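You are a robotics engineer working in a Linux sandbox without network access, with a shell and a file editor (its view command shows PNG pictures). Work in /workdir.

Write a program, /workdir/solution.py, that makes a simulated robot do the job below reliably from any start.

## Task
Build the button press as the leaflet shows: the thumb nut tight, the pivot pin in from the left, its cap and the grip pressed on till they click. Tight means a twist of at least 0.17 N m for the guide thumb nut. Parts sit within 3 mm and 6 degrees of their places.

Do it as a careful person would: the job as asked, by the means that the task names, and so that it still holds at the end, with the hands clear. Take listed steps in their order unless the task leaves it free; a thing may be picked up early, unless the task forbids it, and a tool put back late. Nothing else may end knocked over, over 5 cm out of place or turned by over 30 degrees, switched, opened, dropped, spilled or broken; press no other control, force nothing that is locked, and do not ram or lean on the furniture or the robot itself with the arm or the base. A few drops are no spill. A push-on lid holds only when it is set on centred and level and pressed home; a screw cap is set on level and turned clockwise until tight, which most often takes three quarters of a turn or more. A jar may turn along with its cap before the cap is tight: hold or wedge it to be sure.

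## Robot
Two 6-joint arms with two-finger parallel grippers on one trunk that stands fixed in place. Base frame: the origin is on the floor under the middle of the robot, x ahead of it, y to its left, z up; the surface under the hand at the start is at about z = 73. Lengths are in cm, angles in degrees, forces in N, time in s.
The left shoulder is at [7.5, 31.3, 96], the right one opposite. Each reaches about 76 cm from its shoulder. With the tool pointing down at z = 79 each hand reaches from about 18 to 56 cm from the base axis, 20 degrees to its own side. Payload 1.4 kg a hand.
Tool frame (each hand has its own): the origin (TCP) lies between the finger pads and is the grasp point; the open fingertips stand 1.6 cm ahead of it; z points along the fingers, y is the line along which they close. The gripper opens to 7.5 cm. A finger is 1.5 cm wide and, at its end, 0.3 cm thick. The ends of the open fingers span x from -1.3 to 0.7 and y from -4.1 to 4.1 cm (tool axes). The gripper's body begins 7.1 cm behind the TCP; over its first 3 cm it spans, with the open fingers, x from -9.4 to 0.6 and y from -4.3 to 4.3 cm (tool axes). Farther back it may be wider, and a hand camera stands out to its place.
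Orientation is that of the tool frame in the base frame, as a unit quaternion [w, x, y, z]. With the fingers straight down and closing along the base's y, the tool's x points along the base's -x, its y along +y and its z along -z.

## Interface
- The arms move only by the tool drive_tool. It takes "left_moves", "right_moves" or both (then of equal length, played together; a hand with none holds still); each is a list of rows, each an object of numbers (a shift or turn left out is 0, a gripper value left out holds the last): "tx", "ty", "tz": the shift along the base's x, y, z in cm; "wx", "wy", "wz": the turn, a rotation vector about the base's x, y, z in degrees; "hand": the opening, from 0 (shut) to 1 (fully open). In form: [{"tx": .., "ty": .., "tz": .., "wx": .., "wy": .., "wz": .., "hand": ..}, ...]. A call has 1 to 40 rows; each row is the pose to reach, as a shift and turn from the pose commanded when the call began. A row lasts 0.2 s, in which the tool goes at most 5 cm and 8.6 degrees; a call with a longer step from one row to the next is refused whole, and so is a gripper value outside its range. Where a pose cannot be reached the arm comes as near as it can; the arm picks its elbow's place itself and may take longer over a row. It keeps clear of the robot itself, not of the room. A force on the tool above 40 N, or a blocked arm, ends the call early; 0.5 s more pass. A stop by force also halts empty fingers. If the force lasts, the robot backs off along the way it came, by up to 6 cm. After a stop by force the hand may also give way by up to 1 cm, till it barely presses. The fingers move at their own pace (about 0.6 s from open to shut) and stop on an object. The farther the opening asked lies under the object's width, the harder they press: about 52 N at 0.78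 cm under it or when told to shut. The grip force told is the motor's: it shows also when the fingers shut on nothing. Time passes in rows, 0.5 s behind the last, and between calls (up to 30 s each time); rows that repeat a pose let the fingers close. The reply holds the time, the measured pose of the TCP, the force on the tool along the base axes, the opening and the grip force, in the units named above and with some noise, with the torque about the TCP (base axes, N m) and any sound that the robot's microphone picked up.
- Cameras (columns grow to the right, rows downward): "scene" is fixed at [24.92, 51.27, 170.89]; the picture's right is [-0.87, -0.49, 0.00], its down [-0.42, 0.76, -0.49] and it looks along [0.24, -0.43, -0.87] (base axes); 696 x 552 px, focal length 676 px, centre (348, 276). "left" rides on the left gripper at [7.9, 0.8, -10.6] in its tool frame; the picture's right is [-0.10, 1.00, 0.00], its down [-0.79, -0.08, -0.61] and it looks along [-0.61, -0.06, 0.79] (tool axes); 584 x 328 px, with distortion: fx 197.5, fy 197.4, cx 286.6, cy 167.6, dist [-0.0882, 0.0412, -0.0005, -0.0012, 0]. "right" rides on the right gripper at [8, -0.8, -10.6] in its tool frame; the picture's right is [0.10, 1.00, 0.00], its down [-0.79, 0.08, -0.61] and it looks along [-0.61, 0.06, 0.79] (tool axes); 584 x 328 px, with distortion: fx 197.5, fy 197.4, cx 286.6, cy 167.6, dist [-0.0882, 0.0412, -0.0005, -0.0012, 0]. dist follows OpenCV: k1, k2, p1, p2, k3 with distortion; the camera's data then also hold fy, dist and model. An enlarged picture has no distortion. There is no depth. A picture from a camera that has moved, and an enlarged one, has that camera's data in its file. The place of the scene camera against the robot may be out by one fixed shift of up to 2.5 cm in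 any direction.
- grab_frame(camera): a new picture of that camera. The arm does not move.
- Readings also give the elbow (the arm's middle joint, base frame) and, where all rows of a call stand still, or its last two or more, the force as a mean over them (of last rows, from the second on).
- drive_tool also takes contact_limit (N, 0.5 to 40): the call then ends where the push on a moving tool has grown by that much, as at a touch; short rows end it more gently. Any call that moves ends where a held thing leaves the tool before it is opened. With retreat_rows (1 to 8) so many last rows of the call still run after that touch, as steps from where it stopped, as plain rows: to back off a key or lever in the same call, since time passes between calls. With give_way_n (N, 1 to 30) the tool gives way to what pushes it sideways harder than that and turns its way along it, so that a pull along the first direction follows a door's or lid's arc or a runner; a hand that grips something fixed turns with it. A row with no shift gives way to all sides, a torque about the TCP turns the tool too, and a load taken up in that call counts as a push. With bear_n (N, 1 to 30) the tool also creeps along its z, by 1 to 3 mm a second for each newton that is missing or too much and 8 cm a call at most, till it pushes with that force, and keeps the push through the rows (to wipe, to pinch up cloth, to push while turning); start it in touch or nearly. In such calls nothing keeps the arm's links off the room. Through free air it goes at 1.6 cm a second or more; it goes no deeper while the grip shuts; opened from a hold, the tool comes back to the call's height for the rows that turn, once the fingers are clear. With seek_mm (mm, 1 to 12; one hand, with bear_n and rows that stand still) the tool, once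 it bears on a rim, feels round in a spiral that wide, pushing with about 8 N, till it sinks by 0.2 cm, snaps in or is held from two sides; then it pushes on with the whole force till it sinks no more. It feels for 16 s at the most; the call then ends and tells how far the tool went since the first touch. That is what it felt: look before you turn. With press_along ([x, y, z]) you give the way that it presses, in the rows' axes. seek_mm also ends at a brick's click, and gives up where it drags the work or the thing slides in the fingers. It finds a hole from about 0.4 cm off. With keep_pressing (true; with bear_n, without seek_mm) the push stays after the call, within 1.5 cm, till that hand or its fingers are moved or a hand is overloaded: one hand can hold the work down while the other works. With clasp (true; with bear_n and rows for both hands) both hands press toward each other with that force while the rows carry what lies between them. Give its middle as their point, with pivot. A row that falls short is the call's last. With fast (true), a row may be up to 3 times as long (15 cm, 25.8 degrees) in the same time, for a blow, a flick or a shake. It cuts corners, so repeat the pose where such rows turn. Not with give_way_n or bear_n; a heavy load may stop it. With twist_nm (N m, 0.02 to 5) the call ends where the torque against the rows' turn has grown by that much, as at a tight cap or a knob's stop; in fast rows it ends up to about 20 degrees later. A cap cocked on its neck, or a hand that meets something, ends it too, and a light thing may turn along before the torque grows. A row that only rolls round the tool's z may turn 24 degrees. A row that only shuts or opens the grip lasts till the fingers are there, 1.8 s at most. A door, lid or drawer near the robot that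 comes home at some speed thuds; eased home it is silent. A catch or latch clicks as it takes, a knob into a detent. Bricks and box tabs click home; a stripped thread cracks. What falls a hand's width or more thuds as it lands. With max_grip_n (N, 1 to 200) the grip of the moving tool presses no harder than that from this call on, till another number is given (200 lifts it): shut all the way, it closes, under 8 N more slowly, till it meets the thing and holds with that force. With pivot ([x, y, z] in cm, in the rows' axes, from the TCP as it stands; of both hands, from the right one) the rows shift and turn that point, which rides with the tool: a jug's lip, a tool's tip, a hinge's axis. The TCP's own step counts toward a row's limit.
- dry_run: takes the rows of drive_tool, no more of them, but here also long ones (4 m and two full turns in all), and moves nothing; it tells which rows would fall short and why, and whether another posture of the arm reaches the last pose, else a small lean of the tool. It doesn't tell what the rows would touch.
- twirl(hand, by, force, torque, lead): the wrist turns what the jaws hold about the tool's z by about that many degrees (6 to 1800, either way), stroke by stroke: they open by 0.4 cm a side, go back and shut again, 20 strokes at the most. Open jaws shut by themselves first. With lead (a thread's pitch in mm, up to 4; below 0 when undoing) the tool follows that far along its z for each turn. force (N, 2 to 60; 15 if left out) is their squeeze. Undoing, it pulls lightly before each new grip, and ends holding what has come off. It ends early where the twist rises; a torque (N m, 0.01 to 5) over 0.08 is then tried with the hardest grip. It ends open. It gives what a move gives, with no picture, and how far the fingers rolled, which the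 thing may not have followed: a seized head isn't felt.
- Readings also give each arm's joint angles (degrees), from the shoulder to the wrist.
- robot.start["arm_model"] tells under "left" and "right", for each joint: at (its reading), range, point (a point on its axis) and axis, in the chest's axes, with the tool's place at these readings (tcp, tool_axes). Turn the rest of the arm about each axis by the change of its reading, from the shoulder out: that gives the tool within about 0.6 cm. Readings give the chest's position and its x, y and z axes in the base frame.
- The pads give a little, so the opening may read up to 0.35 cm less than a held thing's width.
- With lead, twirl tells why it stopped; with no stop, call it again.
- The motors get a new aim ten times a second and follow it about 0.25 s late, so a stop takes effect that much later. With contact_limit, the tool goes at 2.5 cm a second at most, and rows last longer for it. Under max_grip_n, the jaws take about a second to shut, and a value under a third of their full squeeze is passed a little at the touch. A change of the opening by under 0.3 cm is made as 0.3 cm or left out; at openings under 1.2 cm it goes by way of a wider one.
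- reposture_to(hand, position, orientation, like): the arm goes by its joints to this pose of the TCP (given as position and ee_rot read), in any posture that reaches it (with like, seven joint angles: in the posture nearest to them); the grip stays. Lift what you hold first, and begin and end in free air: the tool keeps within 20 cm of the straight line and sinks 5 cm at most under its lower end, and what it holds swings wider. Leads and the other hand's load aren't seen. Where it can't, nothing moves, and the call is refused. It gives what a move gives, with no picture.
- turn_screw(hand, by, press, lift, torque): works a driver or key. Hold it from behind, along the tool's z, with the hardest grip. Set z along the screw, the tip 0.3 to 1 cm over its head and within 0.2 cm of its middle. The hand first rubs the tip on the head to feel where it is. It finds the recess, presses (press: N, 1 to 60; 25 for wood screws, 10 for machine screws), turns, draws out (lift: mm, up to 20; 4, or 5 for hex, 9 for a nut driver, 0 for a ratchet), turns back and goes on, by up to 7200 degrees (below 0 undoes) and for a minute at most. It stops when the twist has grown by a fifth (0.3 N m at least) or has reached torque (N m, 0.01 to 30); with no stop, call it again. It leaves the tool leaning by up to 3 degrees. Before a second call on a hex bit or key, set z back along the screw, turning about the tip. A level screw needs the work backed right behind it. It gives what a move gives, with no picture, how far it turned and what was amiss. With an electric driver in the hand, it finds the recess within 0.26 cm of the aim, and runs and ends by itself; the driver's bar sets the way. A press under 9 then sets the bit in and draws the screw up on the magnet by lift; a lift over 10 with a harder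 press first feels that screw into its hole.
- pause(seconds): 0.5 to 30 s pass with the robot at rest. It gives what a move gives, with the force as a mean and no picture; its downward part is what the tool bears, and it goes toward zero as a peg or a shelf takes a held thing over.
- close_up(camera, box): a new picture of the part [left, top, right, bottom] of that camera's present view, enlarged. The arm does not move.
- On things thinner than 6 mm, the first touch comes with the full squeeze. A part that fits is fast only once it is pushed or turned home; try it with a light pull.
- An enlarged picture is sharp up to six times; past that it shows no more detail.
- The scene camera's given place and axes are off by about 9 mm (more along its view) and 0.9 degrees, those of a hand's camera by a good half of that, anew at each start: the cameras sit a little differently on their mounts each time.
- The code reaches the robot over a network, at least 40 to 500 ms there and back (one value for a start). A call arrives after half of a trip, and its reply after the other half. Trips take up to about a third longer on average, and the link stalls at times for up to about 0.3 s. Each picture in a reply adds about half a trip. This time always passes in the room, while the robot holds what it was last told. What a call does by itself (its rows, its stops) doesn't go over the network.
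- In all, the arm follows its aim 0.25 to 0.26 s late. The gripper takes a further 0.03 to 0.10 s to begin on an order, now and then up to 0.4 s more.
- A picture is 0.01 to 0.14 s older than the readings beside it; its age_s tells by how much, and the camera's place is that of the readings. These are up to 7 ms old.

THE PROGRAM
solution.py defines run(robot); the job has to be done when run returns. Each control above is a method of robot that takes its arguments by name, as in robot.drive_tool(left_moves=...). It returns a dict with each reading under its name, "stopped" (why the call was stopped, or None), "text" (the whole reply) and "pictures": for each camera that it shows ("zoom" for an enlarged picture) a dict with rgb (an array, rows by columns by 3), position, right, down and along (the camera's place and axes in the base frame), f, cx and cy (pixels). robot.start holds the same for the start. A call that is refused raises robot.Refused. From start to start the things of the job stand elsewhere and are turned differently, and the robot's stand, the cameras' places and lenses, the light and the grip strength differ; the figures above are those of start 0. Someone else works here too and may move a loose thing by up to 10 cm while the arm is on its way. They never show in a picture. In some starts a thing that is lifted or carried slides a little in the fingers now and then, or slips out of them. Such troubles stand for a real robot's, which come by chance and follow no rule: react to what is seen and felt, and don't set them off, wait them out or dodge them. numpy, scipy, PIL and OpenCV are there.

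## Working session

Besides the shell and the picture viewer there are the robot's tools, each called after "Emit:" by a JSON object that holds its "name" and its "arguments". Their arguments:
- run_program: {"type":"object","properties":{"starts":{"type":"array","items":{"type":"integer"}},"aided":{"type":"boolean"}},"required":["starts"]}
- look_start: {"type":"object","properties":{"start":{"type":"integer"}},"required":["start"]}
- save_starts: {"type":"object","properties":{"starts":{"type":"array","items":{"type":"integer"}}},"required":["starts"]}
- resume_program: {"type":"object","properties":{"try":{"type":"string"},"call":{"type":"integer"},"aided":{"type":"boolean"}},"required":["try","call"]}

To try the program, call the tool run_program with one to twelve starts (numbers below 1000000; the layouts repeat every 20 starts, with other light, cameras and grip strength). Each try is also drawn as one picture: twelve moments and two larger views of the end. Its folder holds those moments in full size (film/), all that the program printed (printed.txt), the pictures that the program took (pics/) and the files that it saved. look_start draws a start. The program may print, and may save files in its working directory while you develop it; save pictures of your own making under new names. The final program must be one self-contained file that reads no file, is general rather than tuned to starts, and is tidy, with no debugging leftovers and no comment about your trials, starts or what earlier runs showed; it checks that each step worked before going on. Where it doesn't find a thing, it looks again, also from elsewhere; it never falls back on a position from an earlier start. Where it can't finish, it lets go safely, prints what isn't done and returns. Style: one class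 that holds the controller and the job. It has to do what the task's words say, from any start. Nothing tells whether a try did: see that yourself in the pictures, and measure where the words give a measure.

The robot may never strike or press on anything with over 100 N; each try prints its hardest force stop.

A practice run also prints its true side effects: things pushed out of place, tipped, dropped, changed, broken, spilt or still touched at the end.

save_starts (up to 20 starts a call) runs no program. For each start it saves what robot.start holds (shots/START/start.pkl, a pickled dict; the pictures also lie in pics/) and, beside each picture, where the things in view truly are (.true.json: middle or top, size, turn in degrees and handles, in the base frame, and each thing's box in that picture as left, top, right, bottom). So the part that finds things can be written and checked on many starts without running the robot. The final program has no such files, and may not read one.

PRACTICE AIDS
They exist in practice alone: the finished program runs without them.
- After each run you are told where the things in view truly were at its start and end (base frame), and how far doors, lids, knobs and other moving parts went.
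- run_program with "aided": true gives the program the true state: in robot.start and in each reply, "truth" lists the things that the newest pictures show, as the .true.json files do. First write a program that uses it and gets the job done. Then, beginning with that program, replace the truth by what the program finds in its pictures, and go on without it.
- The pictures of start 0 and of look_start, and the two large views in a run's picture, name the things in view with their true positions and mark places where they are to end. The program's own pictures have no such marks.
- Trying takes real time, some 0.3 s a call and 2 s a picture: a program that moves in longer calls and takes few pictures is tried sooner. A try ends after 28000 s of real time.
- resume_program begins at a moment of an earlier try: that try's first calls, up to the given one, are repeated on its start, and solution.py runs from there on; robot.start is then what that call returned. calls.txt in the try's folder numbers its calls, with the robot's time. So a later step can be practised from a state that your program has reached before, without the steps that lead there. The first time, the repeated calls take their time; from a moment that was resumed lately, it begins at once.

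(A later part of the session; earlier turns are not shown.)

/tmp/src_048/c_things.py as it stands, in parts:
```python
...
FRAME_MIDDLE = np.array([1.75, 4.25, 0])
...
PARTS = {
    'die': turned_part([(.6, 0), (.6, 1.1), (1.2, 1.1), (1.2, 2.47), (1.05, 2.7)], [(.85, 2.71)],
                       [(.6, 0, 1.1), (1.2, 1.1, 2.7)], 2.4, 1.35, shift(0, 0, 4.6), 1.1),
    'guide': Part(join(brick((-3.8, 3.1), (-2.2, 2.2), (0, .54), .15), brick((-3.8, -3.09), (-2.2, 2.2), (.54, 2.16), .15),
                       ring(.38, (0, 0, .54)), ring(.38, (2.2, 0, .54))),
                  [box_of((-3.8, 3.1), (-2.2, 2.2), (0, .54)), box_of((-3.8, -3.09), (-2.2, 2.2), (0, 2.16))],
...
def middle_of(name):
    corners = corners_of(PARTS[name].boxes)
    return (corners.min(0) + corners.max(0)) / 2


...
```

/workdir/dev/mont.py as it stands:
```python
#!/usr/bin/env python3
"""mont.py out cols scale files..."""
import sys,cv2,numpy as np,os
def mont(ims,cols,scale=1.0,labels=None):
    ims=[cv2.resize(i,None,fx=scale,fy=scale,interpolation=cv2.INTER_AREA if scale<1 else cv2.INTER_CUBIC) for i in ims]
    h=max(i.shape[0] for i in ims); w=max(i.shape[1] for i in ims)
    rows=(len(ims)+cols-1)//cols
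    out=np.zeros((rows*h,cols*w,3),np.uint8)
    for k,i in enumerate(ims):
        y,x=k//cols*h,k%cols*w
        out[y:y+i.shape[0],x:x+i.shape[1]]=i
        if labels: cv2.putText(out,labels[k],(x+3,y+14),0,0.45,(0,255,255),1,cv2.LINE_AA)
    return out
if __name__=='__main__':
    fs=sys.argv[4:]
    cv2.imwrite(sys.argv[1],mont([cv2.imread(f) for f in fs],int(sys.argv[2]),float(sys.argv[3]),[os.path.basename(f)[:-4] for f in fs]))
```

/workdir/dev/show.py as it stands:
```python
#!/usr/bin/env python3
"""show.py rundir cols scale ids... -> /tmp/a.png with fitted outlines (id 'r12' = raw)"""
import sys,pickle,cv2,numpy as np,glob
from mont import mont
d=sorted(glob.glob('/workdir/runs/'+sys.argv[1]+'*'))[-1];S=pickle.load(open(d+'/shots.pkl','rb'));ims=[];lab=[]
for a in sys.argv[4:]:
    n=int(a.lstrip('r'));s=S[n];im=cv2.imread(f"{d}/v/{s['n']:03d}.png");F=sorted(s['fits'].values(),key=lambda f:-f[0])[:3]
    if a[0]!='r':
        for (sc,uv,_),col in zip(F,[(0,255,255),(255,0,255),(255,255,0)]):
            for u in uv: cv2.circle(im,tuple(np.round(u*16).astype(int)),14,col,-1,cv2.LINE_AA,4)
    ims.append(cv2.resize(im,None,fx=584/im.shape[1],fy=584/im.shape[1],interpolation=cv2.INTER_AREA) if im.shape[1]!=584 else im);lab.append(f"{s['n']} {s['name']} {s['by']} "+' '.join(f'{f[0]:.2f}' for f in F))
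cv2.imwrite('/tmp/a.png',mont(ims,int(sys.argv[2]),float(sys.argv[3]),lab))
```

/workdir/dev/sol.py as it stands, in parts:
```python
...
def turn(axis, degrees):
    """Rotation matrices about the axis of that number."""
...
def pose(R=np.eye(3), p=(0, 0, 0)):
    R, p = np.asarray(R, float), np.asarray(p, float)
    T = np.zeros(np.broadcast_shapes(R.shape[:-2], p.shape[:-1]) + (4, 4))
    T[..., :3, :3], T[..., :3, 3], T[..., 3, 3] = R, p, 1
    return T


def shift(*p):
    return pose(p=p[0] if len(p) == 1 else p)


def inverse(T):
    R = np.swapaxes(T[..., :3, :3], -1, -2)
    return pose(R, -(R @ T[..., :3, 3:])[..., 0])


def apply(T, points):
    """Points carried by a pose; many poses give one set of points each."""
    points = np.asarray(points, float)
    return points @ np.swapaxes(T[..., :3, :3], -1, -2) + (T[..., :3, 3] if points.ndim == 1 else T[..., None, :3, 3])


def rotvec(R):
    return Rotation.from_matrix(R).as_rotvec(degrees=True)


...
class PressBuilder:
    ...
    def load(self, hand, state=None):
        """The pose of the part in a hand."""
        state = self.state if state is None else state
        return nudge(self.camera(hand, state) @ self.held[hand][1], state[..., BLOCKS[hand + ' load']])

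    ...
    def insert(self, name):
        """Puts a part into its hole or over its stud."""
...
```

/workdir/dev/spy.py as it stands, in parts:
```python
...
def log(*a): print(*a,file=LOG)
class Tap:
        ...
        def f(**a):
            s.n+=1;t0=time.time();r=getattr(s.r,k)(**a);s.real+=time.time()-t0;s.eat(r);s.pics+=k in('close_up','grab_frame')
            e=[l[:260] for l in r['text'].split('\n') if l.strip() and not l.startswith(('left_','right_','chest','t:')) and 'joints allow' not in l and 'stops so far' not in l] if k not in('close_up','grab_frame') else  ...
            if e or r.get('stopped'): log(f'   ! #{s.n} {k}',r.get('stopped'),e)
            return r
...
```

```bash
cd /workdir; sed -n 330,640p src/d_core.py
```

```text
    def spare_angle(self, hand, q):
        q = q - self.offsets(hand)
        return np.minimum(np.minimum(q - LOWEST, HIGHEST - q).min(-1), (q[..., 2] - ELBOW_BEND - 18) / 2)

    def reach(self, hand, T):
        """Joint angles for true tool poses, and the degrees that are spare."""
        q, spare = joints_for(hand, T)
        return q, np.where(spare < -10, spare, self.spare_angle(hand, q))

    def way_out(self, hand, q, gap, boxes):
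        """A short straight way from close work to free air."""
        T = forward(hand, q)
        share, cm = self.room(hand, q, gap, boxes, True)
        if cm > 2:
            return q[None]
        back = -T[:3, 2]
        flat = unit(back * [1, 1, 0])
        ways = unit([back, Z, back + Z, flat + .3 * Z, flat, back + .6 * T[:3, 0], back - .6 * T[:3, 0], -X + .3 * Z, -X + Z])
        qs, spare = self.reach(hand, shift(ways[:, None] * np.arange(15)[:, None]) @ T)
        shares, cms = self.room(hand, qs, gap, boxes, True)
        good = np.minimum.accumulate(np.minimum(spare - min(1, spare[0, 0]), shares - min(.1, share - .2)), 1) >= 0
        worth = np.where(good, np.minimum(cms, 2.2) + np.minimum.accumulate(np.minimum(shares, 1), 1) - .03 * np.arange(15), -99)
        way, steps = np.unravel_index(worth.argmax(), worth.shape)
        return qs[way, :steps + 1]

    def route(self, hand, start, goal, gap, boxes):
        """Corners of a way through free air between two postures, found by trees that grow from both ends."""
        ends = np.array([start, goal])
        worlds = [(world, self.room(hand, ends, gap, world, True)[1]) for world in (boxes, self.unknown()) if world]
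        margin, ceiling = 3., forward(hand, ends)[:, 2, 3].max() + 3

        def inland(qs):
            """How far a load is from where it could fall off the table, or far."""
            x, y, z = forward(hand, qs)[:, :3, 3].T
            return np.c_[x - TABLE_FRONT - 3, 50 - np.abs(y), ceiling - z] * (hand in self.held)

        def advance(a, b):
            """The farthest posture on the straight way from a to b up to which there is room."""
            qs = np.linspace(a, b, 3 + int(np.abs((b - a) * SWEEP).sum() / 3.5))
            for first in range(1, len(qs), 12):
                part = qs[first:first + 12]
                gain = margin ** 2 / 120 * np.abs(part[:, None] - ends).max(2) - .25
                free = np.all([self.room(hand, part, gap, world, True)[1] > np.minimum(margin, (at_ends + gain).min(1))
                               for world, at_ends in worlds], 0) & (inland(part) > np.minimum(inland(ends).min(0), 0) - 1).all(1)
                if not free.all():
                    return qs[max(first + free.argmin() - 2, 0)]
            return b

        def straightened(way):
            for last in range(len(way) - 1, 0, -1):
                if last == 1 or advance(way[0], way[last]) is way[last]:
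                    return way[:1] + straightened(way[last:])
            return way

        if advance(start, goal) is goal:
            return [start, goal]
        trees = [[start]], [[goal]]
        for attempt in range(700):
            margin, width, ceiling = max(3 - attempt / 200, 1.2), min(12 + attempt / 4, 45), ceiling + .06
            via = start + self.random.random() * (goal - start) + width * (self.random.normal(size=6) - [0, .5, 0, 0, 0, 0])
            via, ways = np.clip(via, np.maximum(LOWEST + 5, [-100, -90, 36, -90, -90, -120]), np.minimum(HIGHEST - 5, [100] + [180] * 5)), []
            for tree in trees[::(-1) ** attempt]:
                way = min(tree, key=lambda way: np.sum(((way[-1] - via) * SWEEP) ** 2))
                reached = advance(way[-1], via)
                if reached is not via and np.abs(reached - way[-1]).max() < 2:
                    break
                tree.append(way + [reached])
                ways.append(tree[-1])
                via = reached
            if len(ways) == 2 and ways[0][-1] is ways[1][-1]:
                out, back = ways[::(-1) ** attempt]
                way = straightened(out + back[-2::-1])
                way = [q for a, b in zip(way, way[1:]) for q in np.linspace(a, b, 4)[:3]] + [goal]
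                return straightened(straightened(way[::-1])[::-1])
        raise Trouble(f'no free way for the {hand} hand')

    # ------------------------------------------------------------ motion

    def drive(self, aims, gaps=None, **options):
        """Plays aims (for each hand, poses as the motors read them) and gaps as rows; tells whether all were played."""
        count = len(next(iter(aims.values())))
        paths, sources = {hand: [] for hand in aims}, []
        for i in range(count):
            steps = {hand: (paths[hand][-1] if i else self.aim[hand], aims[hand][i]) for hand in aims}
            sizes = np.array([np.linalg.norm(between(*step).reshape(2, 3), axis=1) for step in steps.values()])
            sources += [i] * (1 + int((sizes / [4.8, 8.3]).max()))
            for hand, step in steps.items():
                paths[hand] += list(blend(*step, sources.count(i)))
        for first in range(0, len(sources), 40):
            moves, chunk = {}, slice(first, first + 40)
            for hand, path in paths.items():
                rows, origin = np.array(path[chunk]), self.aim[hand]
                values = np.c_[rows[:, :3, 3] - origin[:3, 3], rotvec(rows[:, :3, :3] @ origin[:3, :3].T)]
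                if gaps and hand in gaps:
                    values = np.c_[values, np.clip(np.broadcast_to(gaps[hand], count)[sources[chunk]] / FULL_GAP, 0, 1)]
                moves[hand + '_moves'] = [dict(zip(('tx', 'ty', 'tz', 'wx', 'wy', 'wz', 'hand'), row)) for row in values.tolist()]
            try:
                reply = self.note(self.robot.drive_tool(**moves, **options))
            except self.robot.Refused as refusal:
                raise Trouble(f'a move was refused: {refusal}') from refusal
            short = 'out of reach' in reply['text']
            for hand, path in paths.items():
                self.aim[hand] = forward(hand, self.read[hand]) if reply['stopped'] or short else path[chunk][-1]
                if short:
                    self.aim_here(hand, reply)
                self.note_flanks(hand)
            if reply['stopped'] or short:
                return False
        return True

    def aim_here(self, hand, reply):
        """Makes the pose that a reply tells of the commanded one."""
        try:
            self.note(self.robot.reposture_to(hand=hand, position=reply[hand + '_position'], orientation=reply[hand + '_ee_rot'],
                                              like=reply[hand + '_joint angles']))
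        except self.robot.Refused:
            self.aim[hand] = forward(hand, self.read[hand] + self.lag[hand].mean(0))

    def burden(self, hand, q):
        """By how much the joints' aims must lead to bear the held part."""
        if hand not in self.held:
            return np.zeros(6)
        name = self.held[hand][0]
        return give(hand, q, apply(self.in_hand(hand), balance_of(name)), WEIGHT[name] * Z)

    def aims_for(self, hand, qs):
        """Joint aims that lead the joints through qs by as much as their friction and their load hold them back."""
        at = self.joints(hand) - self.offsets(hand)
        aim = at + self.lag[hand].mean(0)
        aims, ways = [], np.zeros(6)
        for q in qs - self.offsets(hand):
            going = np.abs(q - at) > .06
            ways = np.where(going, np.sign(q - at), ways)
            at = np.where(going, q, at)
            aim = np.where(going, at + np.where(ways > 0, self.lag[hand][1], self.lag[hand][0]), aim)
            aims.append(np.clip(aim + self.burden(hand, at), LOWEST, HIGHEST))
        return np.array(aims), ways

    def follow(self, hand, qs, gap=None, free=True, **options):
        """Goes through joint angles, a row each; in free air it learns how far the joints lag."""
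        before = self.joints(hand)
        aims, ways = self.aims_for(hand, qs)
        done = self.drive({hand: forward(hand, aims)}, None if gap is None else {hand: gap}, **options)
        if done and free:
            lag, lead = self.lag[hand], self.lead(hand) - self.burden(hand, self.joints(hand))
            for j in np.flatnonzero(ways):
                edge = int(ways[j] > 0)
                stuck = abs(self.joints(hand)[j] - before[j]) < .12 and len(qs) < 3
                change = np.clip(lead[j] - lag[edge, j], -.6, .6)
                lag[:, j] += change * np.where(np.arange(2) == edge, .5, 0 if stuck else .2)
                lag[1 - edge, j] = lag[edge, j] - ways[j] * np.clip(lag[1, j] - lag[0, j], .3, 3)
            np.clip(lag, -2.5, 2.5, lag)
        return done

    def paced(self, hand, corners, speed, boxes=()):
        """Rows along a way through joint angles, starting and ending gently, and slower near the boxes."""
        dense = np.vstack([np.linspace(a, b, 30) for a, b in zip(corners, corners[1:])])
        T = forward(hand, dense)
        steps = between(T[:-1], T[1:]).reshape(-1, 2, 3)
        speed = speed * np.clip(self.room(hand, dense[1:], self.gap[hand], boxes, True)[1] / 5, .45, 1)
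        length = np.r_[0, np.cumsum((np.linalg.norm(steps, axis=2) / [4.4, 7.6]).max(1) / speed + 1e-9)]
        count = int(np.ceil(length[-1] + 1.2))
        pace = np.minimum(np.minimum(np.arange(count) + 1, count - np.arange(count)) * .4, 1)
        marks = np.cumsum(pace) / pace.sum() * length[-1]
        return np.array([np.interp(marks, length, column) for column in dense.T]).T

    def travel(self, hand, goal, gap=None, without=()):
        """Goes to a posture around all obstacles, and sets the fingers' gap on the way."""
        boxes = self.obstacles(hand, without)
        self.lag[hand] = np.clip(self.lag[hand], USUAL_LAG - .5, USUAL_LAG + .5)
        for _ in range(3):
            out = self.way_out(hand, self.joints(hand), self.gap[hand], boxes)
            into = self.way_out(hand, goal, self.gap[hand] if gap is None else gap, boxes)[::-1]
            corners = self.route(hand, out[-1], into[0], max(self.gap[hand], gap or 0), boxes)
            first = self.paced(hand, out, .4) if len(out) > 1 else out[:0]
            rest = np.vstack([self.paced(hand, corners, 1., boxes)] + ([self.paced(hand, into, .3)] if len(into) > 1 else []))
            if gap is None or not len(first):
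                done = self.follow(hand, np.r_[first, rest], gap)
            else:
                done = self.follow(hand, first) and self.follow(hand, rest, gap)
            if done:
                return
            self.check_load(hand)
        raise Trouble(f'the {hand} hand was stopped on its way')

    def check_load(self, hand):
        if hand in self.held:
            name = self.held[hand][0]
            if self.gap[hand] < max(width_of(name, inverse(self.in_hand(hand))) - .7, .2):
                self.forget(name)
                raise Lost(f'the {name} slipped out of the {hand} hand')

    def slide(self, hand, T, step=.8, gap=None, free=True, **options):
        """Moves the tool straight to a pose."""
        here = self.tool(hand)
        size = np.linalg.norm(between(here, T).reshape(2, 3), axis=1) / [step, 4 * step]
        return self.follow(hand, joints_for(hand, blend(here, T, 1 + int(size.max())))[0], gap, free, **options)

    def correct(self, hand, T, point, axis=None, within=.06, force=None):
        """One small step that takes a point of the tool to where the pose T has it; False if it is there already.

        Joints stick below a fifth of a degree, so only those with more to do are moved."""
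        weight = np.diag([1 / within] * 3 + [1 / .9] * 3)
        if axis is not None:
            weight[:3, :3] -= .6 * np.outer(axis, axis) / within
        q, here = self.joints(hand), self.tool(hand)
        error = weight @ np.r_[apply(T, point) - apply(here, point), rotvec(T[:3, :3] @ here[:3, :3].T)]
        J, choices = weight @ jacobian(hand, q, point), []
        for pattern in range(1, 64):
            used = (pattern >> np.arange(6)) & 1 > 0
            step = np.zeros(6)
            step[used] = np.linalg.lstsq(J[:, used], error, rcond=1e-3)[0]
            if np.abs(step[used]).min() > .17:
                choices.append((np.sum((error - J @ step) ** 2) + .13 ** 2 * np.sum(J[:, used] ** 2), step))
        if not choices or np.linalg.norm(error.reshape(2, 3), axis=1).max() < 1:
            return False
        q = q + min(choices, key=lambda choice: choice[0])[1]
        if force is None:
            self.follow(hand, q[None])
        else:
            self.push(hand, forward(hand, q), point, [force])
        return True

    def settle(self, hand, T, point=(0, 0, 0), axis=None, within=.06, tries=4):
        """Corrects the tool till a point of it is where the pose T has it; along axis it may be further off."""
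        for _ in range(tries):
            if not self.correct(hand, T, point, axis, within):
                break

    def push(self, hand, T, point, forces, torque=(0, 0, 0), **options):
        """Aims at the tool poses T while a point of the tool pushes with the forces, a row each."""
        return self.drive({hand: self.pushing(hand, T, point, forces, torque)}, **options)

    def pushing(self, hand, T, point, forces, torque=(0, 0, 0)):
        qs = np.broadcast_to(joints_for(hand, T)[0], (len(forces), 6))
        leads = [give(hand, q, point, *load) for q, *load in zip(qs, forces, np.broadcast_to(torque, (len(qs), 3)))]
        return forward(hand, np.clip(self.aims_for(hand, qs)[0] + leads, LOWEST, HIGHEST))

    def trace(self, hand, T, P, keys):
        """Moves the pose P, which rides with the tool, by keys of: rows, shift and turn from T, and force, in the axes of T."""
        keys = np.array([np.r_[0, between(T, self.tool(hand) @ P), 0, 0, 0], *keys], float)
        marks = np.cumsum(keys[:, 0])
        rows = np.array([np.interp(np.arange(1, marks[-1] + 1), marks, column) for column in keys.T[1:]]).T
        self.push(hand, nudge(T, rows[:, :6]) @ inverse(P), P[:3, 3], rows[:, 6:] @ T[:3, :3].T)

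    def set_gap(self, hand, gap, **options):
        self.drive({hand: self.aim[hand][None]}, {hand: gap}, **options)

    def gripping(self, hand):
        return self.gap[hand] > .5 and self.grip[hand] > 5

    def park(self, hand):
        """Folds an arm away to its side."""
        folded = np.array([75. * SIDE[hand], -53, 133, 20, 0, 0])
        if np.abs(self.joints(hand) - folded).max() > 8:
            self.travel(hand, folded)

    def park_both(self):
        """Folds both arms away, as far as they get."""
        for hand in [*SIDE] * 2:
            with suppress(Trouble):
                self.park(hand)

    # ------------------------------------------------------------ viewpoints

    def viewpoints(self, hand, point, distances, count=400, without=()):
        """Postures in free air from which the hand's camera looks at a point."""
        draw = self.random.uniform
        R = tool_axes(heading(point - arm_base(hand)) + draw(-70, 70, count), draw(-5, 75, count), draw(-90, 90, count))
        eye = (pose(R) @ self.mount(hand))[:, :3]
        sight = unit(eye[..., 2] - .25 * eye[..., 1])
        q, spare = self.reach(hand, pose(R, point - sight * draw(*distances, (count, 1)) - eye[..., 3]))
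        q = q[spare > 5]
        return q[self.room(hand, q, self.gap[hand], self.obstacles(hand, without) + self.unknown(), True)[1] > 3]

    def calibrate(self, hand, count=5):
        """Learns an arm's errors from views of its fingers and of the frame."""
        centre = apply(self.frame(), (0, 4, 13))
        choices = self.viewpoints(hand, centre, (23, 32), 900)
        choices = choices[forward(hand, choices)[:, 2, 3] > TABLE + 19]
        taken, good, mounted = [], 0, False
        while good < count:
            if len(taken) > 2 * count or not len(choices):
                raise Trouble(f'the {hand} camera does not see the frame')
            near = np.abs(choices - self.joints(hand)).max(1)
            novel = np.min([np.linalg.norm((choices - q) * [2, 1, 1, 1, 1.3, .8], axis=1) for q in taken], 0) if taken else 0
            taken.append(choices[np.argmax(novel - .5 * near)])
            self.travel(hand, taken[-1], 5.)
            mounted = mounted or self.see_fingers(hand)
            good += self.see_frame(self.look(hand, centre, 13), 5. if good < 2 else 0.)

    def watch(self, hand, point, marks, anew):
        """Puts the free hand where its camera sees a point and some marks near it across this hand's line of sight."""
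        helper = OTHER[hand]
        solids, line = self.cover(helper, [self.held[hand][0], self.focus])['solids'], point - self.camera(hand)[:3, 3]
        last = point - self.camera(helper)[:3, 3]

        def worth(q):
            eye = (forward(helper, q) @ self.mount(helper))[:3, 3]
            seen = 1 - hidden(marks, eye, solids).mean() - .5 * (anew and angle(point - eye, last) < 25)
            return 3 * seen + np.sin(np.radians(angle(point - eye, line))) - np.linalg.norm(point - eye) / 30

        here = apply(inverse(self.camera(helper)), point)
        if np.abs(here[:2] / here[2] + [0, .3]).max() < .4 and here[2] > 0 and worth(self.joints(helper)) > 2.9:
            return
        choices = self.viewpoints(helper, point, (16, 27), 700)
        choices = choices[self.room(helper, choices, self.gap[helper], self.arm_boxes(hand), True)[1] > 4][:60]
        for q in sorted(choices, key=lambda q: np.abs(q - self.joints(helper)).max() / 300 - worth(q))[:1]:
            self.travel(helper, q, 6.)
```

```bash
cd /workdir; cat dev/spy.py | head -150
```

```text
import pickle,time,os,sys
np.set_printoptions(precision=2,suppress=True,linewidth=170)
GY=180
NAMES={'die':'lower die','guide':'edge guide','nut':'guide thumb nut','bush':'guide bush','spring':'return spring','ram':'press ram','lever':'press lever','pin':'pivot pin','cap':'pivot cap','grip':'lever grip','block':'die block'}
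LOG=open('log.txt','a',buffering=1) if __name__!='offline' else sys.stdout
def log(*a): print(*a,file=LOG)
class Tap:
    def __init__(s,r): s.r=r;s.start=r.start;s.Refused=r.Refused;s.n=0;s.truth={};s.t=0;s.pics=0;s.real=0;s.eat(r.start)
    def eat(s,r):
        for t in r.get('truth',[]) or []: s.truth[t['name']]=t
        s.t=r.get('t',s.t)
    def __getattr__(s,k):
        if k.startswith('__'): raise AttributeError(k)
        def f(**a):
            s.n+=1;t0=time.time();r=getattr(s.r,k)(**a);s.real+=time.time()-t0;s.eat(r);s.pics+=k in('close_up','grab_frame')
            e=[l[:260] for l in r['text'].split('\n') if l.strip() and not l.startswith(('left_','right_','chest','t:')) and 'joints allow' not in l and 'stops so far' not in l] if k not in('close_up','grab_frame') else []
            if e or r.get('stopped'): log(f'   ! #{s.n} {k}',r.get('stopped'),e)
            return r
        return f
_fit=fit;LAST={}
def fit(shape,T,v,trust,widths=(4,2,1)):
    m=_fit(shape,T,v,trust,widths)
    if 'id' in v:
        d=v['id']['fits'];k=len(shape['edges'])
        if k not in d or m.score>d[k][0]:
            e=outline(shape,m.pose,v);d[k]=(m.score,np.float32(project(v,apply(m.pose,e[:,:3]))),inverse(v['camera'])@m.pose)
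    return m
class Spy(PressBuilder):
    def __init__(s,robot):
        s.shots=[];s.t0=time.time();super().__init__(Tap(robot))
    def say(s,*a): log(f'[#{s.robot.n} t={s.robot.t:.0f} real={time.time()-s.t0:.0f} cpu={time.process_time():.0f}]',*a)
    def look(s,name,point=None,radius=0.):
        v=super().look(name,point,radius);n=len(s.shots);os.makedirs('v',exist_ok=True)
        cv2.imwrite(f'v/{n:03d}.png',v['rgb'][...,::-1])
        v['id']=dict(n=n,call=s.robot.n,name=name,f=v['f'],centre=v['centre'],camera=v['camera'],fits={},by=sys._getframe(1).f_code.co_name,gap=dict(s.gap),read=dict(s.read),mounts=s.mounts,frame=None if s.frame_anchor is None else s.frame(),truth=dict(s.robot.truth),held={h:(n,inverse(s.camera(h))@s.load(h)) for h,(n,_) in s.held.items()},seated=dict(s.seated))
        s.shots.append(v['id']);return v
    def see_frame(s,view,reach=0.):
        a=inverse(view['camera'])@s.frame();ok=super().see_frame(view,reach);d=between(a@shift(0,2,15),inverse(view['camera'])@s.frame()@shift(0,2,15))
        log(f"   v{view['id']['n']} {view['name']} frame {'ok' if ok else 'FAILED'} {max([f[0] for f in view['id']['fits'].values()],default=0):.2f}",d);return ok
    def dump(s): pickle.dump(s.shots,open('shots.pkl','wb'))
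    def checkpoint(s,tag):
        d={k:v for k,v in s.__dict__.items() if k not in('robot','shots','t0','homed')};d['_truth']=s.robot.truth;d['_n']=s.robot.n
        os.makedirs('cp',exist_ok=True);pickle.dump({k:(v if k!='fixtures' else [tuple(b) for b in v]) for k,v in d.items()},open(f'cp/{tag}.pkl','wb'));s.say('CHECKPOINT',tag,'call',s.robot.n)
    def restore(s,path):
        d=pickle.load(open(path,'rb'));s.robot.truth=d.pop('_truth');s.robot.n=d.pop('_n');s.__dict__.update(d);s.last_seen=s.last_seen if isinstance(s.last_seen,dict) else {};s.fixtures=[Box(*b) for b in s.fixtures];s.troubles=0;s.failed={h:[] for h in SIDE}
        n=6*len(BLOCKS)-len(s.state);s.state=np.pad(s.state,(0,n));s.spread=np.pad(s.spread,(0,n))
    def true_frame(s):
        t=s.robot.truth['press frame'];return pose(turn(2,t['yaw']),[*t['centre'][:2],73])@shift(-FRAME_MIDDLE)
    def true_parts(s):
        for k,n in NAMES.items():
            t=s.robot.truth.get(n)
            if not t or k in s.seated or k in [n for n,_ in s.held.values()]: continue
            c=np.array(t['centre']);R=turn(2,t['yaw'])
            if k=='block': s.loose[k]=pose(turn(2,t['yaw']+(90 if t['size'][0]<t['size'][1] else 0)),[c[0],c[1],73])
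            elif k=='guide': s.loose[k]=pose(R,[c[0],c[1],73])@shift(.35,0,0)
            elif k=='lever': s.loose[k]=pose(turn(2,t['yaw']),[c[0],c[1],73])@shift(0,7.6,0)
            elif k=='grip': s.loose[k]=shift(c[0],c[1],73)@pose(turn(2,t['yaw']+GY))@RESTS['grip'][0]
            else: s.loose[k]=shift(c-[0,0,PARTS[k].height/2])
def resumed(robot,path):
    st=robot.start;d=pickle.load(open(path,'rb'));st['pictures']=d['lens'];s=Spy(robot);s.restore(path);return s
def best(view): return max([f[0] for f in view['id']['fits'].values()],default=0)
def _wrap(name,fn):
    base=getattr(PressBuilder,name,None)
    if base: setattr(Spy,name,lambda s,*a,**k: fn(s,lambda:base(s,*a,**k),*a,**k))
def _loose(s,f,name,a,view,*r):
    T=f();log(f"   v{view['id']['n']} {name} loose {best(view):.2f}",None if T is None else T[:3,3]-a[:3,3]);return T
def _dumping(tag):
    def g(s,f,*a,**k):
        try: return f()
        except Trouble as e:
            if __name__!='offline': s.args=[[tuple(b) for b in x] if isinstance(x,list) and x and isinstance(x[0],Box) else x for x in a];s.checkpoint(f'fail_{tag}_{s.robot.n}')
            raise
    return g
_wrap('travel',_dumping('travel'))
def _held(s,f,hand,camera=None):
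    a=s.load(hand);ok=f();b=s.load(hand);v=s.shots[-1];R=s.frame()[:3,:3].T
    log(f"   v{v['n']} {v['name']} held {ok} {best(dict(id=v)):.2f}",R@(b[:3,3]-a[:3,3]),R@rotvec(b[:3,:3]@a[:3,:3].T));return ok
def _focus(s,f,camera,*a):
    ok=f();v=s.shots[-1];log(f"   v{v['n']} {camera} focus {s.focus} {ok} {best(dict(id=v)):.2f}",s.state[BLOCKS['focus']]);return ok
_wrap('see_focus',_focus)
def _settle(s,f,hand,T,*a,**k):
    n=s.robot.n;e=f();(s.robot.n-n>2) and log(f'   settle in {s.robot.n-n}');return e
def _stroke(s,f,hand,seat,keys):
    b=s.off_seat(hand,seat);e=f();log(f'   #{s.robot.n} {sys._getframe(2).f_code.co_name}',b[:3],'->',e,'lag',*s.lag[hand][:,:4].round(1));return e
def _plan(s,f,name,*a):
    L=_dumping('plan')(s,f,name,*a);c,h,g,k,p=L;s.say('plan',name,h,round(angle(g[:3,2],-Z)),'w',width_of(name,g),'skew',k,'cost',round(c,1),None if p is None else (p[:2,3],p[2,:3].round(1)));return L
def _take(s,f,hand,name,grasp,*a):
    ok=f();s.say('take',hand,name,ok,'gap',s.gap[hand],s.joints(hand).round());return ok
for n,fn in dict(see_loose=_loose,see_held=_held,settle=_settle,stroke=_stroke,plan=_plan,take=_take).items(): _wrap(n,fn)
def rel(s,name):
    t=s.robot.truth[NAMES[name]];return apply(inverse(s.true_frame()),t['centre']),t.get('tilt'),t['yaw']
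def tf(s):
    t=s.robot.truth.get('press frame');return t and (t['centre'][:2],t['yaw'],t.get('tilt'))
def _step(s,f):
    name=s.to_do()[0];s.say('STEP',name)
    try: f()
    except Trouble as e: s.say('TROUBLE',name,e);raise
    s.say('DONE',name,s.robot.truth and rel(s,name));s.checkpoint(name)
def _haul(s,f,way):
    s.say('haul from',stance_of(s.frame()),tf(s),'to',way[-1],len(way));f();s.say('hauled',stance_of(s.frame()),tf(s))
def _hg(s,f,way):
    h,g,c=f();s.say('  grasp',h,g[:3,3],'tilt',angle(g[:3,2],-Z).round(),'spin',heading(g[:3,1]).round(),c,'to',way[c-1],'effort',s.haul_loads(h,frame_at(way[:c],73.),g)[1].max().round(2));return h,g,c
def _survey(s,f):
    n=len(s.shots);m=s.missing();f();e={}
    if s.robot.truth:
        L=s.loose;s.loose={};s.true_parts();T,s.loose=s.loose,L
        e={k:round(float(d),1) for k in L if k in T and (d:=np.linalg.norm(apply(L[k],middle_of(k))-apply(T[k],middle_of(k))))>1.5}
    s.say('survey',len(s.shots)-n,'pics; sought',m,'errors',e,'frame',stance_of(s.frame()),tf(s))
def _mark(tag):
    def g(s,f,*a,**k): r=f();s.checkpoint(tag);return r
    return g
def _tell(tag):
    def g(s,f,*a,**k):
        try: r=f()
        except Trouble as e: s.say(tag,'TROUBLE',e);raise
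        s.say(tag,[x for x in a if isinstance(x,(str,Exception))],r if not isinstance(r,tuple) else r[0]);return r
    return g
for n,fn in dict(do_step=_step,haul=_haul,haul_grasp=_hg,survey=_survey,get_ready=_mark('ready'),bring_home=_mark('home'),
  **{k:_tell(k) for k in 'see_seated tighten_nut snap_cap snap_grip press recover forget find_frame inspect_loose set_down lay_down tumble refute enter lower retake leave'.split()}).items(): _wrap(n,fn)
_push=PressBuilder.push
def push(s,hand,T,*a,**k):
    ok=_push(s,hand,T,*a,**k)
    if sys._getframe(1).f_code.co_name=='drag': log('   drag',ok,'off',between(T if T.ndim==2 else T[-1],s.tool(hand)).round(1),'lead',s.lead(hand).round(1),'F',a[1][-1].round(),a[2][-1].round(1),'gap',s.gap[hand])
    return ok
Spy.push=push
_drive=PressBuilder.drive
def drive(s,aims,gaps=None,**o):
    ok=_drive(s,aims,gaps,**o);by=sys._getframe(1).f_code.co_name
    if by=='press': log('   press',ok,*[f"{k[0]} at {apply(inverse(s.frame()),s.tool(k)[:3,3])} q {s.joints(k).round()} maxlead {np.abs(joints_for(k,aims[k])[0]-s.read[k]).max(0).round(1)}" for k in SIDE])
    return ok
Spy.drive=drive
def guarded(s,f):
    import traceback
    try: f()
    except Exception: log(traceback.format_exc());print('CRASH',traceback.format_exc()[-300:])
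    finally: s.say('END');s.dump()
PATIENCE=7
_recover=Spy.recover
def recover(s,t):
    s.troubles=getattr(s,'troubles',0)+1
    if s.troubles>PATIENCE: raise RuntimeError('too many troubles')
    return _recover(s,t)
Spy.recover=recover
_ready,_home=Spy.get_ready,Spy.bring_home
Spy.get_ready=lambda s: None if s.loose else _ready(s)
def _home2(s):
    if s.seated and not getattr(s,'homed',False): s.homed=True;return
    s.homed=True;return _home(s)
Spy.bring_home=_home2
_wrap('centre_lever',_tell('centre_lever'));_wrap('take_bearings',_tell('take_bearings'))
```

```bash
cd /workdir; for s in 133; do grep -v "^   v\|twist\|settle\|drag" runs/048_start$s/log.txt | sed 's/ lag .*//; s/real=[0-9]* cpu=[0-9]*//' | cut -c1-190 | awk '/fetch.*guide/{f=1} f{print; n++} n>130{exit}'; done
```

```text
(no output)
```

```bash
cd /workdir; cat > /tmp/lg.sh <<'E'
#!/bin/bash
# usage: lg.sh RUN 'start pattern' nlines [v]
if [ -z "$4" ]; then F='^   v\|twist\|settle\|drag'; else F='twist\|drag'; fi
grep -v "$F" /workdir/runs/$1/log.txt | sed 's/ lag .*//; s/real=[0-9]* cpu=[0-9]*//' | cut -c1-170 | awk -v p="$2" -v m="$3" '$0~p{f=1} f{print; n++} n>=m{exit}'
E
chmod +x /tmp/lg.sh; /tmp/lg.sh 048_start133 'STEP guide' 110 v
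```

```text
[#371 t=453 ] STEP guide
[#371 t=453 ] plan guide right 25 w 4.4 skew 0 cost 1.0 None
   v205 guide loose 0.59 [-0.29  0.82  0.44]
   settle in 3
   v206 guide loose 0.58 [-0.1   0.02 -0.  ]
   v207 right held True 0.50 [ 0.06 -0.07 -0.01] [0.36 0.07 0.61]
[#382 t=474 ] take right guide True gap 4.37 [ 59.  69.  54.  59. -25.  85.]
   v208 right frame ok 0.66 [-0.    0.01  0.02  0.01 -0.    0.02]
   v209 right held True 0.66 [ 0.01 -0.01  0.05] [-0.07  0.1   0.15]
   v210 left frame FAILED 0.48 [0. 0. 0. 0. 0. 0.]
   v211 left frame ok 0.46 [-0.1   0.01 -0.11 -0.02 -0.03  0.09]
   v212 left held True 0.59 [-0.08 -0.01  0.24] [ 0.03 -0.03  0.03]
   v213 right frame ok 0.72 [-0.01  0.    0.01  0.   -0.    0.01]
   v214 right held True 0.57 [-0.02 -0.01 -0.02] [-0.05  0.1   0.02]
   v215 left frame ok 0.47 [-0.02 -0.   -0.08 -0.03 -0.04  0.04]
   v216 left held True 0.57 [-0.02  0.01  0.03] [-0.01  0.03  0.03]
   settle in 4
   #402 rock [-0.03 -0.16  2.14] -> [-0.08 -0.13  2.11 -0.64  0.3  -0.33]
   v217 right frame ok 0.69 [ 0.01  0.   -0.01  0.    0.    0.  ]
   v218 right held True 0.75 [ 0.  0. -0.] [-0.02 -0.15  0.04]
   v219 left frame ok 0.48 [-0.01 -0.   -0.04 -0.02 -0.02  0.03]
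   v220 left held True 0.61 [-0.01  0.01  0.03] [ 0.04 -0.    0.04]
   settle in 4
   #413 rock [-0.12 -0.13  2.21] -> [ 0.09 -0.08  2.21 -0.23 -0.11 -0.49]
   v221 right frame ok 0.71 [-0.01  0.01  0.01  0.    0.    0.02]
   v222 right held True 0.48 [-0.02 -0.   -0.01] [-0.08  0.33  0.15]
   v223 left frame ok 0.46 [-0.01  0.   -0.02 -0.01 -0.01  0.01]
   v224 left held True 0.55 [-0.    0.01  0.  ] [ 0.02 -0.09  0.03]
   v225 right frame ok 0.68 [ 0.    0.   -0.01 -0.   -0.    0.  ]
   v226 right held True 0.72 [0. 0. 0.] [ 0.    0.07 -0.02]
   v227 left frame ok 0.46 [-0.01 -0.   -0.02 -0.01 -0.01  0.01]
   v228 left held True 0.60 [-0.   -0.    0.02] [-0.09 -0.21  0.  ]
   settle in 4
   #428 lean_in [ 0.   -0.15  2.35] -> [ 0.12  0.16  2.17  0.31  0.04 -0.08]
   #429 rock [0.12 0.16 2.17] -> [ 0.12  0.13  2.16  0.2  -0.11 -0.23]
   v229 right frame ok 0.70 [-0.01  0.01  0.01  0.   -0.    0.01]
   v230 right held True 0.52 [-0.    0.01  0.  ] [-0.03  0.3   0.01]
   v231 left frame ok 0.52 [ 0.03 -0.03  0.02 -0.05 -0.04 -0.03]
   v232 left held True 0.63 [ 0.04 -0.02 -0.02] [-0.16 -0.63 -0.04]
   settle in 4
   v233 right frame ok 0.71 [ 0. -0. -0. -0. -0. -0.]
   v234 right held True 0.60 [-0.04 -0.01 -0.  ] [-0.04  0.27 -0.08]
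   v235 left frame ok 0.52 [-0.   -0.02  0.01 -0.02 -0.01  0.02]
   v236 left held True 0.64 [ 0.03 -0.02  0.01] [-0.04 -0.27 -0.  ]
   settle in 4
   #449 rock [ 0.17 -0.05  2.14] -> [ 0.1  -0.04  2.12  0.12  0.1   0.01]
   v237 right frame ok 0.69 [-0.01  0.01  0.    0.   -0.    0.01]
   v238 right held True 0.46 [-0.04 -0.01 -0.02] [-0.06  0.28  0.01]
   v239 left frame ok 0.52 [ 0.   -0.01  0.   -0.01 -0.01  0.01]
   v240 left held True 0.63 [ 0.04 -0.03  0.04] [-0.05 -0.5  -0.03]
   settle in 4
   v241 right frame ok 0.67 [ 0.  0. -0. -0. -0.  0.]
   v242 right held True 0.77 [0.01 0.01 0.01] [ 0.02 -0.06  0.02]
   v243 left frame ok 0.51 [-0.   -0.01  0.   -0.01 -0.01  0.01]
   v244 left held True 0.66 [ 0.03 -0.02 -0.  ] [-0.   -0.14 -0.01]
   #466 lean_in [-0.01  0.02  2.37] -> [0.05 0.24 2.21 0.81 0.18 0.28]
   #467 rock [0.05 0.24 2.21] -> [ 0.1   0.16  2.12  0.36 -0.34 -0.12]
   v245 right frame ok 0.71 [ 0.  0. -0.  0.  0.  0.]
   v246 right held True 0.44 [-0.03  0.01 -0.04] [-0.01  0.47  0.02]
   v247 left frame ok 0.52 [-0.   -0.01  0.   -0.01 -0.    0.01]
   v248 left held True 0.59 [ 0.03 -0.02  0.02] [-0.03 -0.48 -0.03]
   settle in 4
   #478 rock [-0.11 -0.11  2.15] -> [-0.02 -0.07  2.07 -0.22  0.3   0.1 ]
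   v249 right frame ok 0.70 [-0.01  0.    0.01  0.   -0.    0.01]
   v250 right held True 0.70 [0.03 0.01 0.01] [-0.04 -0.09  0.07]
   v251 left frame ok 0.43 [ 0.02 -0.01  0.05  0.01  0.01 -0.02]
   v252 left held True 0.61 [-0.01 -0.    0.04] [-0.01 -0.27 -0.01]
   settle in 3
   v253 right frame ok 0.70 [ 0. -0. -0.  0.  0. -0.]
   v254 right held True 0.53 [-0.18  0.01 -0.14] [-0.09 -0.34  0.03]
   v255 left frame ok 0.42 [ 0.01  0.    0.    0.    0.   -0.01]
   v256 left held True 0.60 [-0.04 -0.04  0.18] [ 0.66 -0.16  0.16]
   settle in 4
   #496 lean_in [0.04 0.02 2.38] -> [-0.15 -0.15  2.35 -0.16  1.06  0.07]
   v257 right frame ok 0.71 [-0.    0.01  0.    0.   -0.    0.01]
   v258 right held True 0.65 [ 0.04  0.01 -0.05] [-0.31  2.19 -0.29]
   v259 left frame ok 0.44 [ 0.   -0.    0.01  0.    0.   -0.  ]
   v260 left held True 0.59 [ 0.    0.   -0.01] [0.36 0.05 0.04]
   settle in 4
   v261 right frame ok 0.68 [ 0.  0. -0. -0. -0. -0.]
   v262 right held True 0.71 [0.02 0.03 0.01] [-0.    0.21 -0.07]
   v263 left frame ok 0.43 [ 0. -0.  0.  0.  0. -0.]
   v264 left held True 0.54 [ 0.04 -0.02 -0.08] [ 0.04 -0.11  0.01]
   settle in 4
   #516 rock [-0.2  -0.09  2.24] -> [-0.01 -0.01  2.24 -0.26 -0.08 -0.49]
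   v265 right frame ok 0.68 [-0.  0.  0.  0. -0.  0.]
   v266 right held True 0.65 [ 0.06  0.01 -0.  ] [ 0.01 -0.15 -0.17]
   v267 left frame ok 0.43 [-0. -0.  0.  0.  0. -0.]
   v268 left held True 0.53 [ 0.02 -0.   -0.07] [-0.13  0.03  0.01]
   settle in 4
   v269 right frame ok 0.69 [ 0.  0. -0. -0. -0.  0.]
   v270 right held True 0.76 [ 0.  0. -0.] [ 0.   -0.02 -0.  ]
   v271 left frame ok 0.42 [ 0. -0.  0.  0.  0. -0.]
   v272 left held True 0.57 [ 0.   -0.   -0.01] [ 0.01 -0.05  0.01]
   settle in 4
   #534 lean_in [-0.1   0.06  2.49] -> [-0.02 -0.02  2.15  0.09  0.47 -0.1 ]
   #535 rock [-0.02 -0.02  2.15] -> [ 0.02 -0.04  2.15 -0.23  0.09 -0.12]
[#537 t=625 ] enter TROUBLE the guide does not go in
[#537 t=625 ] TROUBLE guide the guide does not go in
   v273 right held True 0.46 [-0.18  0.43  0.46] [4.84 1.17 0.27]
[#544 t=638 ] forget ['guide'] None
[#544 t=638 ] lay_down ['right'] None
[#544 t=638 ] set_down ['right'] None
[#544 t=638 ] recover [Trouble('the guide does not go in')] None
   v274 scene frame ok 0.70 [ 0.    0.01  0.01 -0.    0.01  0.01]
   v276 block loose 0.84 [-0.22  0.18  0.02]
   v277 pin loose 0.66 [-0.23  0.26  0.01]
   v278 ram loose 0.73 [-0.26  0.18  0.04]
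   v279 nut loose 0.81 [-0.03  0.    0.01]
   v280 spring loose 0.59 [-0.24  0.17 -0.05]
```

```bash
cd /workdir; export OMP_NUM_THREADS=1 OPENBLAS_NUM_THREADS=1; cat > /tmp/rel.py <<'E'
import sys,pickle,numpy as np
sys.path.insert(0,'/workdir/dev')
np.set_printoptions(precision=2,suppress=True,linewidth=170)
import sol
from sol import *
run,name,a,b=sys.argv[1],sys.argv[2],int(sys.argv[3]),int(sys.argv[4])
NAMES={'die':'lower die','guide':'edge guide','nut':'guide thumb nut','bush':'guide bush','spring':'return spring','ram':'press ram','lever':'press lever','pin':'pivot pin','cap':'pivot cap','grip':'lever grip','block':'die block'}
shots=pickle.load(open(f'/workdir/runs/{run}/shots.pkl','rb'))
for v in shots[a:b]:
    t=v['truth'];f=t['press frame'];F=pose(turn(2,f['yaw']),[*f['centre'][:2],73])@shift(-FRAME_MIDDLE)
    p=t[NAMES[name]];c=apply(inverse(F),p['centre'])
    est=None
    for h,(n,P) in v['held'].items():
        if n==name and v['name']==h:
            T=inverse(v['frame'])@v['camera']@P; est=(apply(T,middle_of(name)),rotvec(T[:3,:3]@PARTS[name].seat[:3,:3].T))
    print(v['n'],v['call'],v['name'],v['by'],'true',c,round((p['yaw']-f['yaw']+180)%360-180,1),p.get('tilt'),'est',*(est or ()))
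E
python /tmp/rel.py 048_start133 guide 207 274 | grep -v "look_at_frame"; grep -n "guide" src/c_things.py
```

```text
207 382 right see_held true [-17.99  -1.73   2.1 ] -128.0 1 est [-18.51  -2.27   2.16] [   0.17   -1.42 -128.8 ]
209 387 right see_held true [ 6.22 -0.19  9.8 ] 0.0 1 est [ 6.41 -0.2   9.51] [-0.3  -0.34 -0.19]
212 390 left see_held true [ 6.22 -0.19  9.8 ] 0.0 1 est
214 394 right see_held true [ 6.43 -0.1   9.1 ] 0.0 0 est [ 6.5  -0.11  9.14] [ 0.    0.26 -0.01]
216 396 left see_held true [ 6.43 -0.1   9.1 ] 0.0 0 est
218 405 right see_held true [ 6.21 -0.39  9.1 ] 0.0 1 est [ 6.23 -0.34  9.13] [-0.59  0.47 -0.2 ]
220 407 left see_held true [ 6.21 -0.39  9.1 ] 0.0 1 est
222 416 right see_held true [ 6.51 -0.51  9.2 ] 0.0 1 est [ 6.49 -0.53  9.28] [-1.15  0.1  -0.37]
224 418 left see_held true [ 6.51 -0.51  9.2 ] 0.0 1 est
226 421 right see_held true [ 6.33 -0.1   9.1 ] 0.0 0 est [ 6.32 -0.09  9.18] [-0.16  0.25 -0.33]
228 423 left see_held true [ 6.33 -0.1   9.1 ] 0.0 0 est
230 433 right see_held true [ 6.51 -0.41  9.2 ] 0.0 1 est [ 6.51 -0.34  9.26] [-0.46  0.17  0.21]
232 435 left see_held true [ 6.51 -0.41  9.2 ] 0.0 1 est
234 441 right see_held true [ 6.43 -0.1   9.2 ] 0.0 1 est [ 6.45 -0.07  9.18] [0.31 0.54 0.17]
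236 443 left see_held true [ 6.43 -0.1   9.2 ] 0.0 1 est
238 452 right see_held true [ 6.61 -0.41  9.3 ] 0.0 1 est [ 6.57 -0.38  9.27] [-0.6  -0.04 -0.01]
240 454 left see_held true [ 6.61 -0.41  9.3 ] 0.0 1 est
242 461 right see_held true [ 6.22 -0.19  9.1 ] 0.0 0 est [ 6.26 -0.19  9.1 ] [-0.33 -0.06 -0.04]
244 463 left see_held true [ 6.22 -0.19  9.1 ] 0.0 0 est
246 470 right see_held true [6.64 0.09 9.4 ] 0.0 0 est [6.7  0.11 9.41] [-0.2   0.14 -0.3 ]
248 472 left see_held true [6.64 0.09 9.4 ] 0.0 0 est
250 482 right see_held true [ 6.32 -0.2   9.6 ] 0.0 1 est [ 6.33 -0.17  9.59] [ 0.14 -0.14  0.05]
252 484 left see_held true [ 6.22 -0.19  9.6 ] 0.0 1 est
254 489 right see_held true [ 6.33 -0.1   9.2 ] 0.0 1 est [ 6.44 -0.03  9.21] [0.15 0.21 0.03]
256 491 left see_held true [ 6.33 -0.1   9.2 ] 0.0 1 est
258 499 right see_held true [ 6.1  -0.58  9.2 ] 0.0 3 est [ 5.96 -0.57  9.25] [-0.77  0.82  0.09]
260 501 left see_held true [ 6.11 -0.48  9.2 ] 0.0 3 est
262 508 right see_held true [ 6.43 -0.1   9.1 ] 0.0 1 est [ 6.34 -0.06  9.23] [ 0.81 -0.38  0.35]
264 510 left see_held true [ 6.43 -0.1   9.1 ] 0.0 1 est
266 519 right see_held true [ 6.42 -0.2   9.2 ] -1.0 0 est [ 6.45 -0.13  9.35] [-0.14  0.34 -0.46]
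268 521 left see_held true [ 6.42 -0.2   9.2 ] -1.0 0 est
270 527 right see_held true [ 6.42 -0.3   9.  ] 0.0 1 est [ 6.41 -0.28  9.11] [-0.03  0.66 -0.21]
272 529 left see_held true [ 6.42 -0.3   9.  ] 0.0 1 est
273 540 right see_held true [23.83  1.39  2.1 ] 90.0 1 est [23.85  1.41  2.53] [ 3.85 -3.15 90.2 ]
62:    'guide': Part(join(brick((-3.8, 3.1), (-2.2, 2.2), (0, .54), .15), brick((-3.8, -3.09), (-2.2, 2.2), (.54, 2.16), .15),
105:TILT = dict(die=-30, guide=-25, nut=0, pin=20, cap=20)  # liked between the tool's z and the part's -z
109:WEIGHT = dict(die=.65, guide=1.6, nut=.4, bush=.5, spring=.1, ram=1.45, lever=2.7, pin=.5, cap=.1, grip=.4)  # N
110:ENTRY = dict(die=(.2, 10), guide=(.1, -6), nut=(.1, -8), bush=(.3, 10), pin=(.12, 10),
113:DRIFT = {**dict.fromkeys(PARTS, (.12, .12, .5, 1.5, 1.5, .01)), 'guide': (.12, .12, .5, 1.5, 1.5, 2),
117:REST_TURNS = dict(guide=range(0, 360, 45), lever=range(-60, 61, 30), grip=range(-60, 61, 30))
120:SEATED_BY = dict(guide=['right'], pin=['left'], cap=['right'])  # at home, only this hand gets to the seat
125:STEPS = 'die', 'guide', 'nut', 'bush', 'spring', 'ram', 'lever', 'pin', 'cap', 'grip'
187:    """Grasps for when the usual ones fail: on the guide's fence or plate, the lever's top and bottom, a short part's ends."""
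189:    if name == 'guide':
203:    if name == 'guide' and abs(grasp[0, 1]) > .7:
264:    if name == 'guide':  # it does not balance on its fence
```

```bash
cd /workdir/dev; python show.py 048_start133 3 0.9 218 220 219 222 224 226
```

```text
(no output)
```

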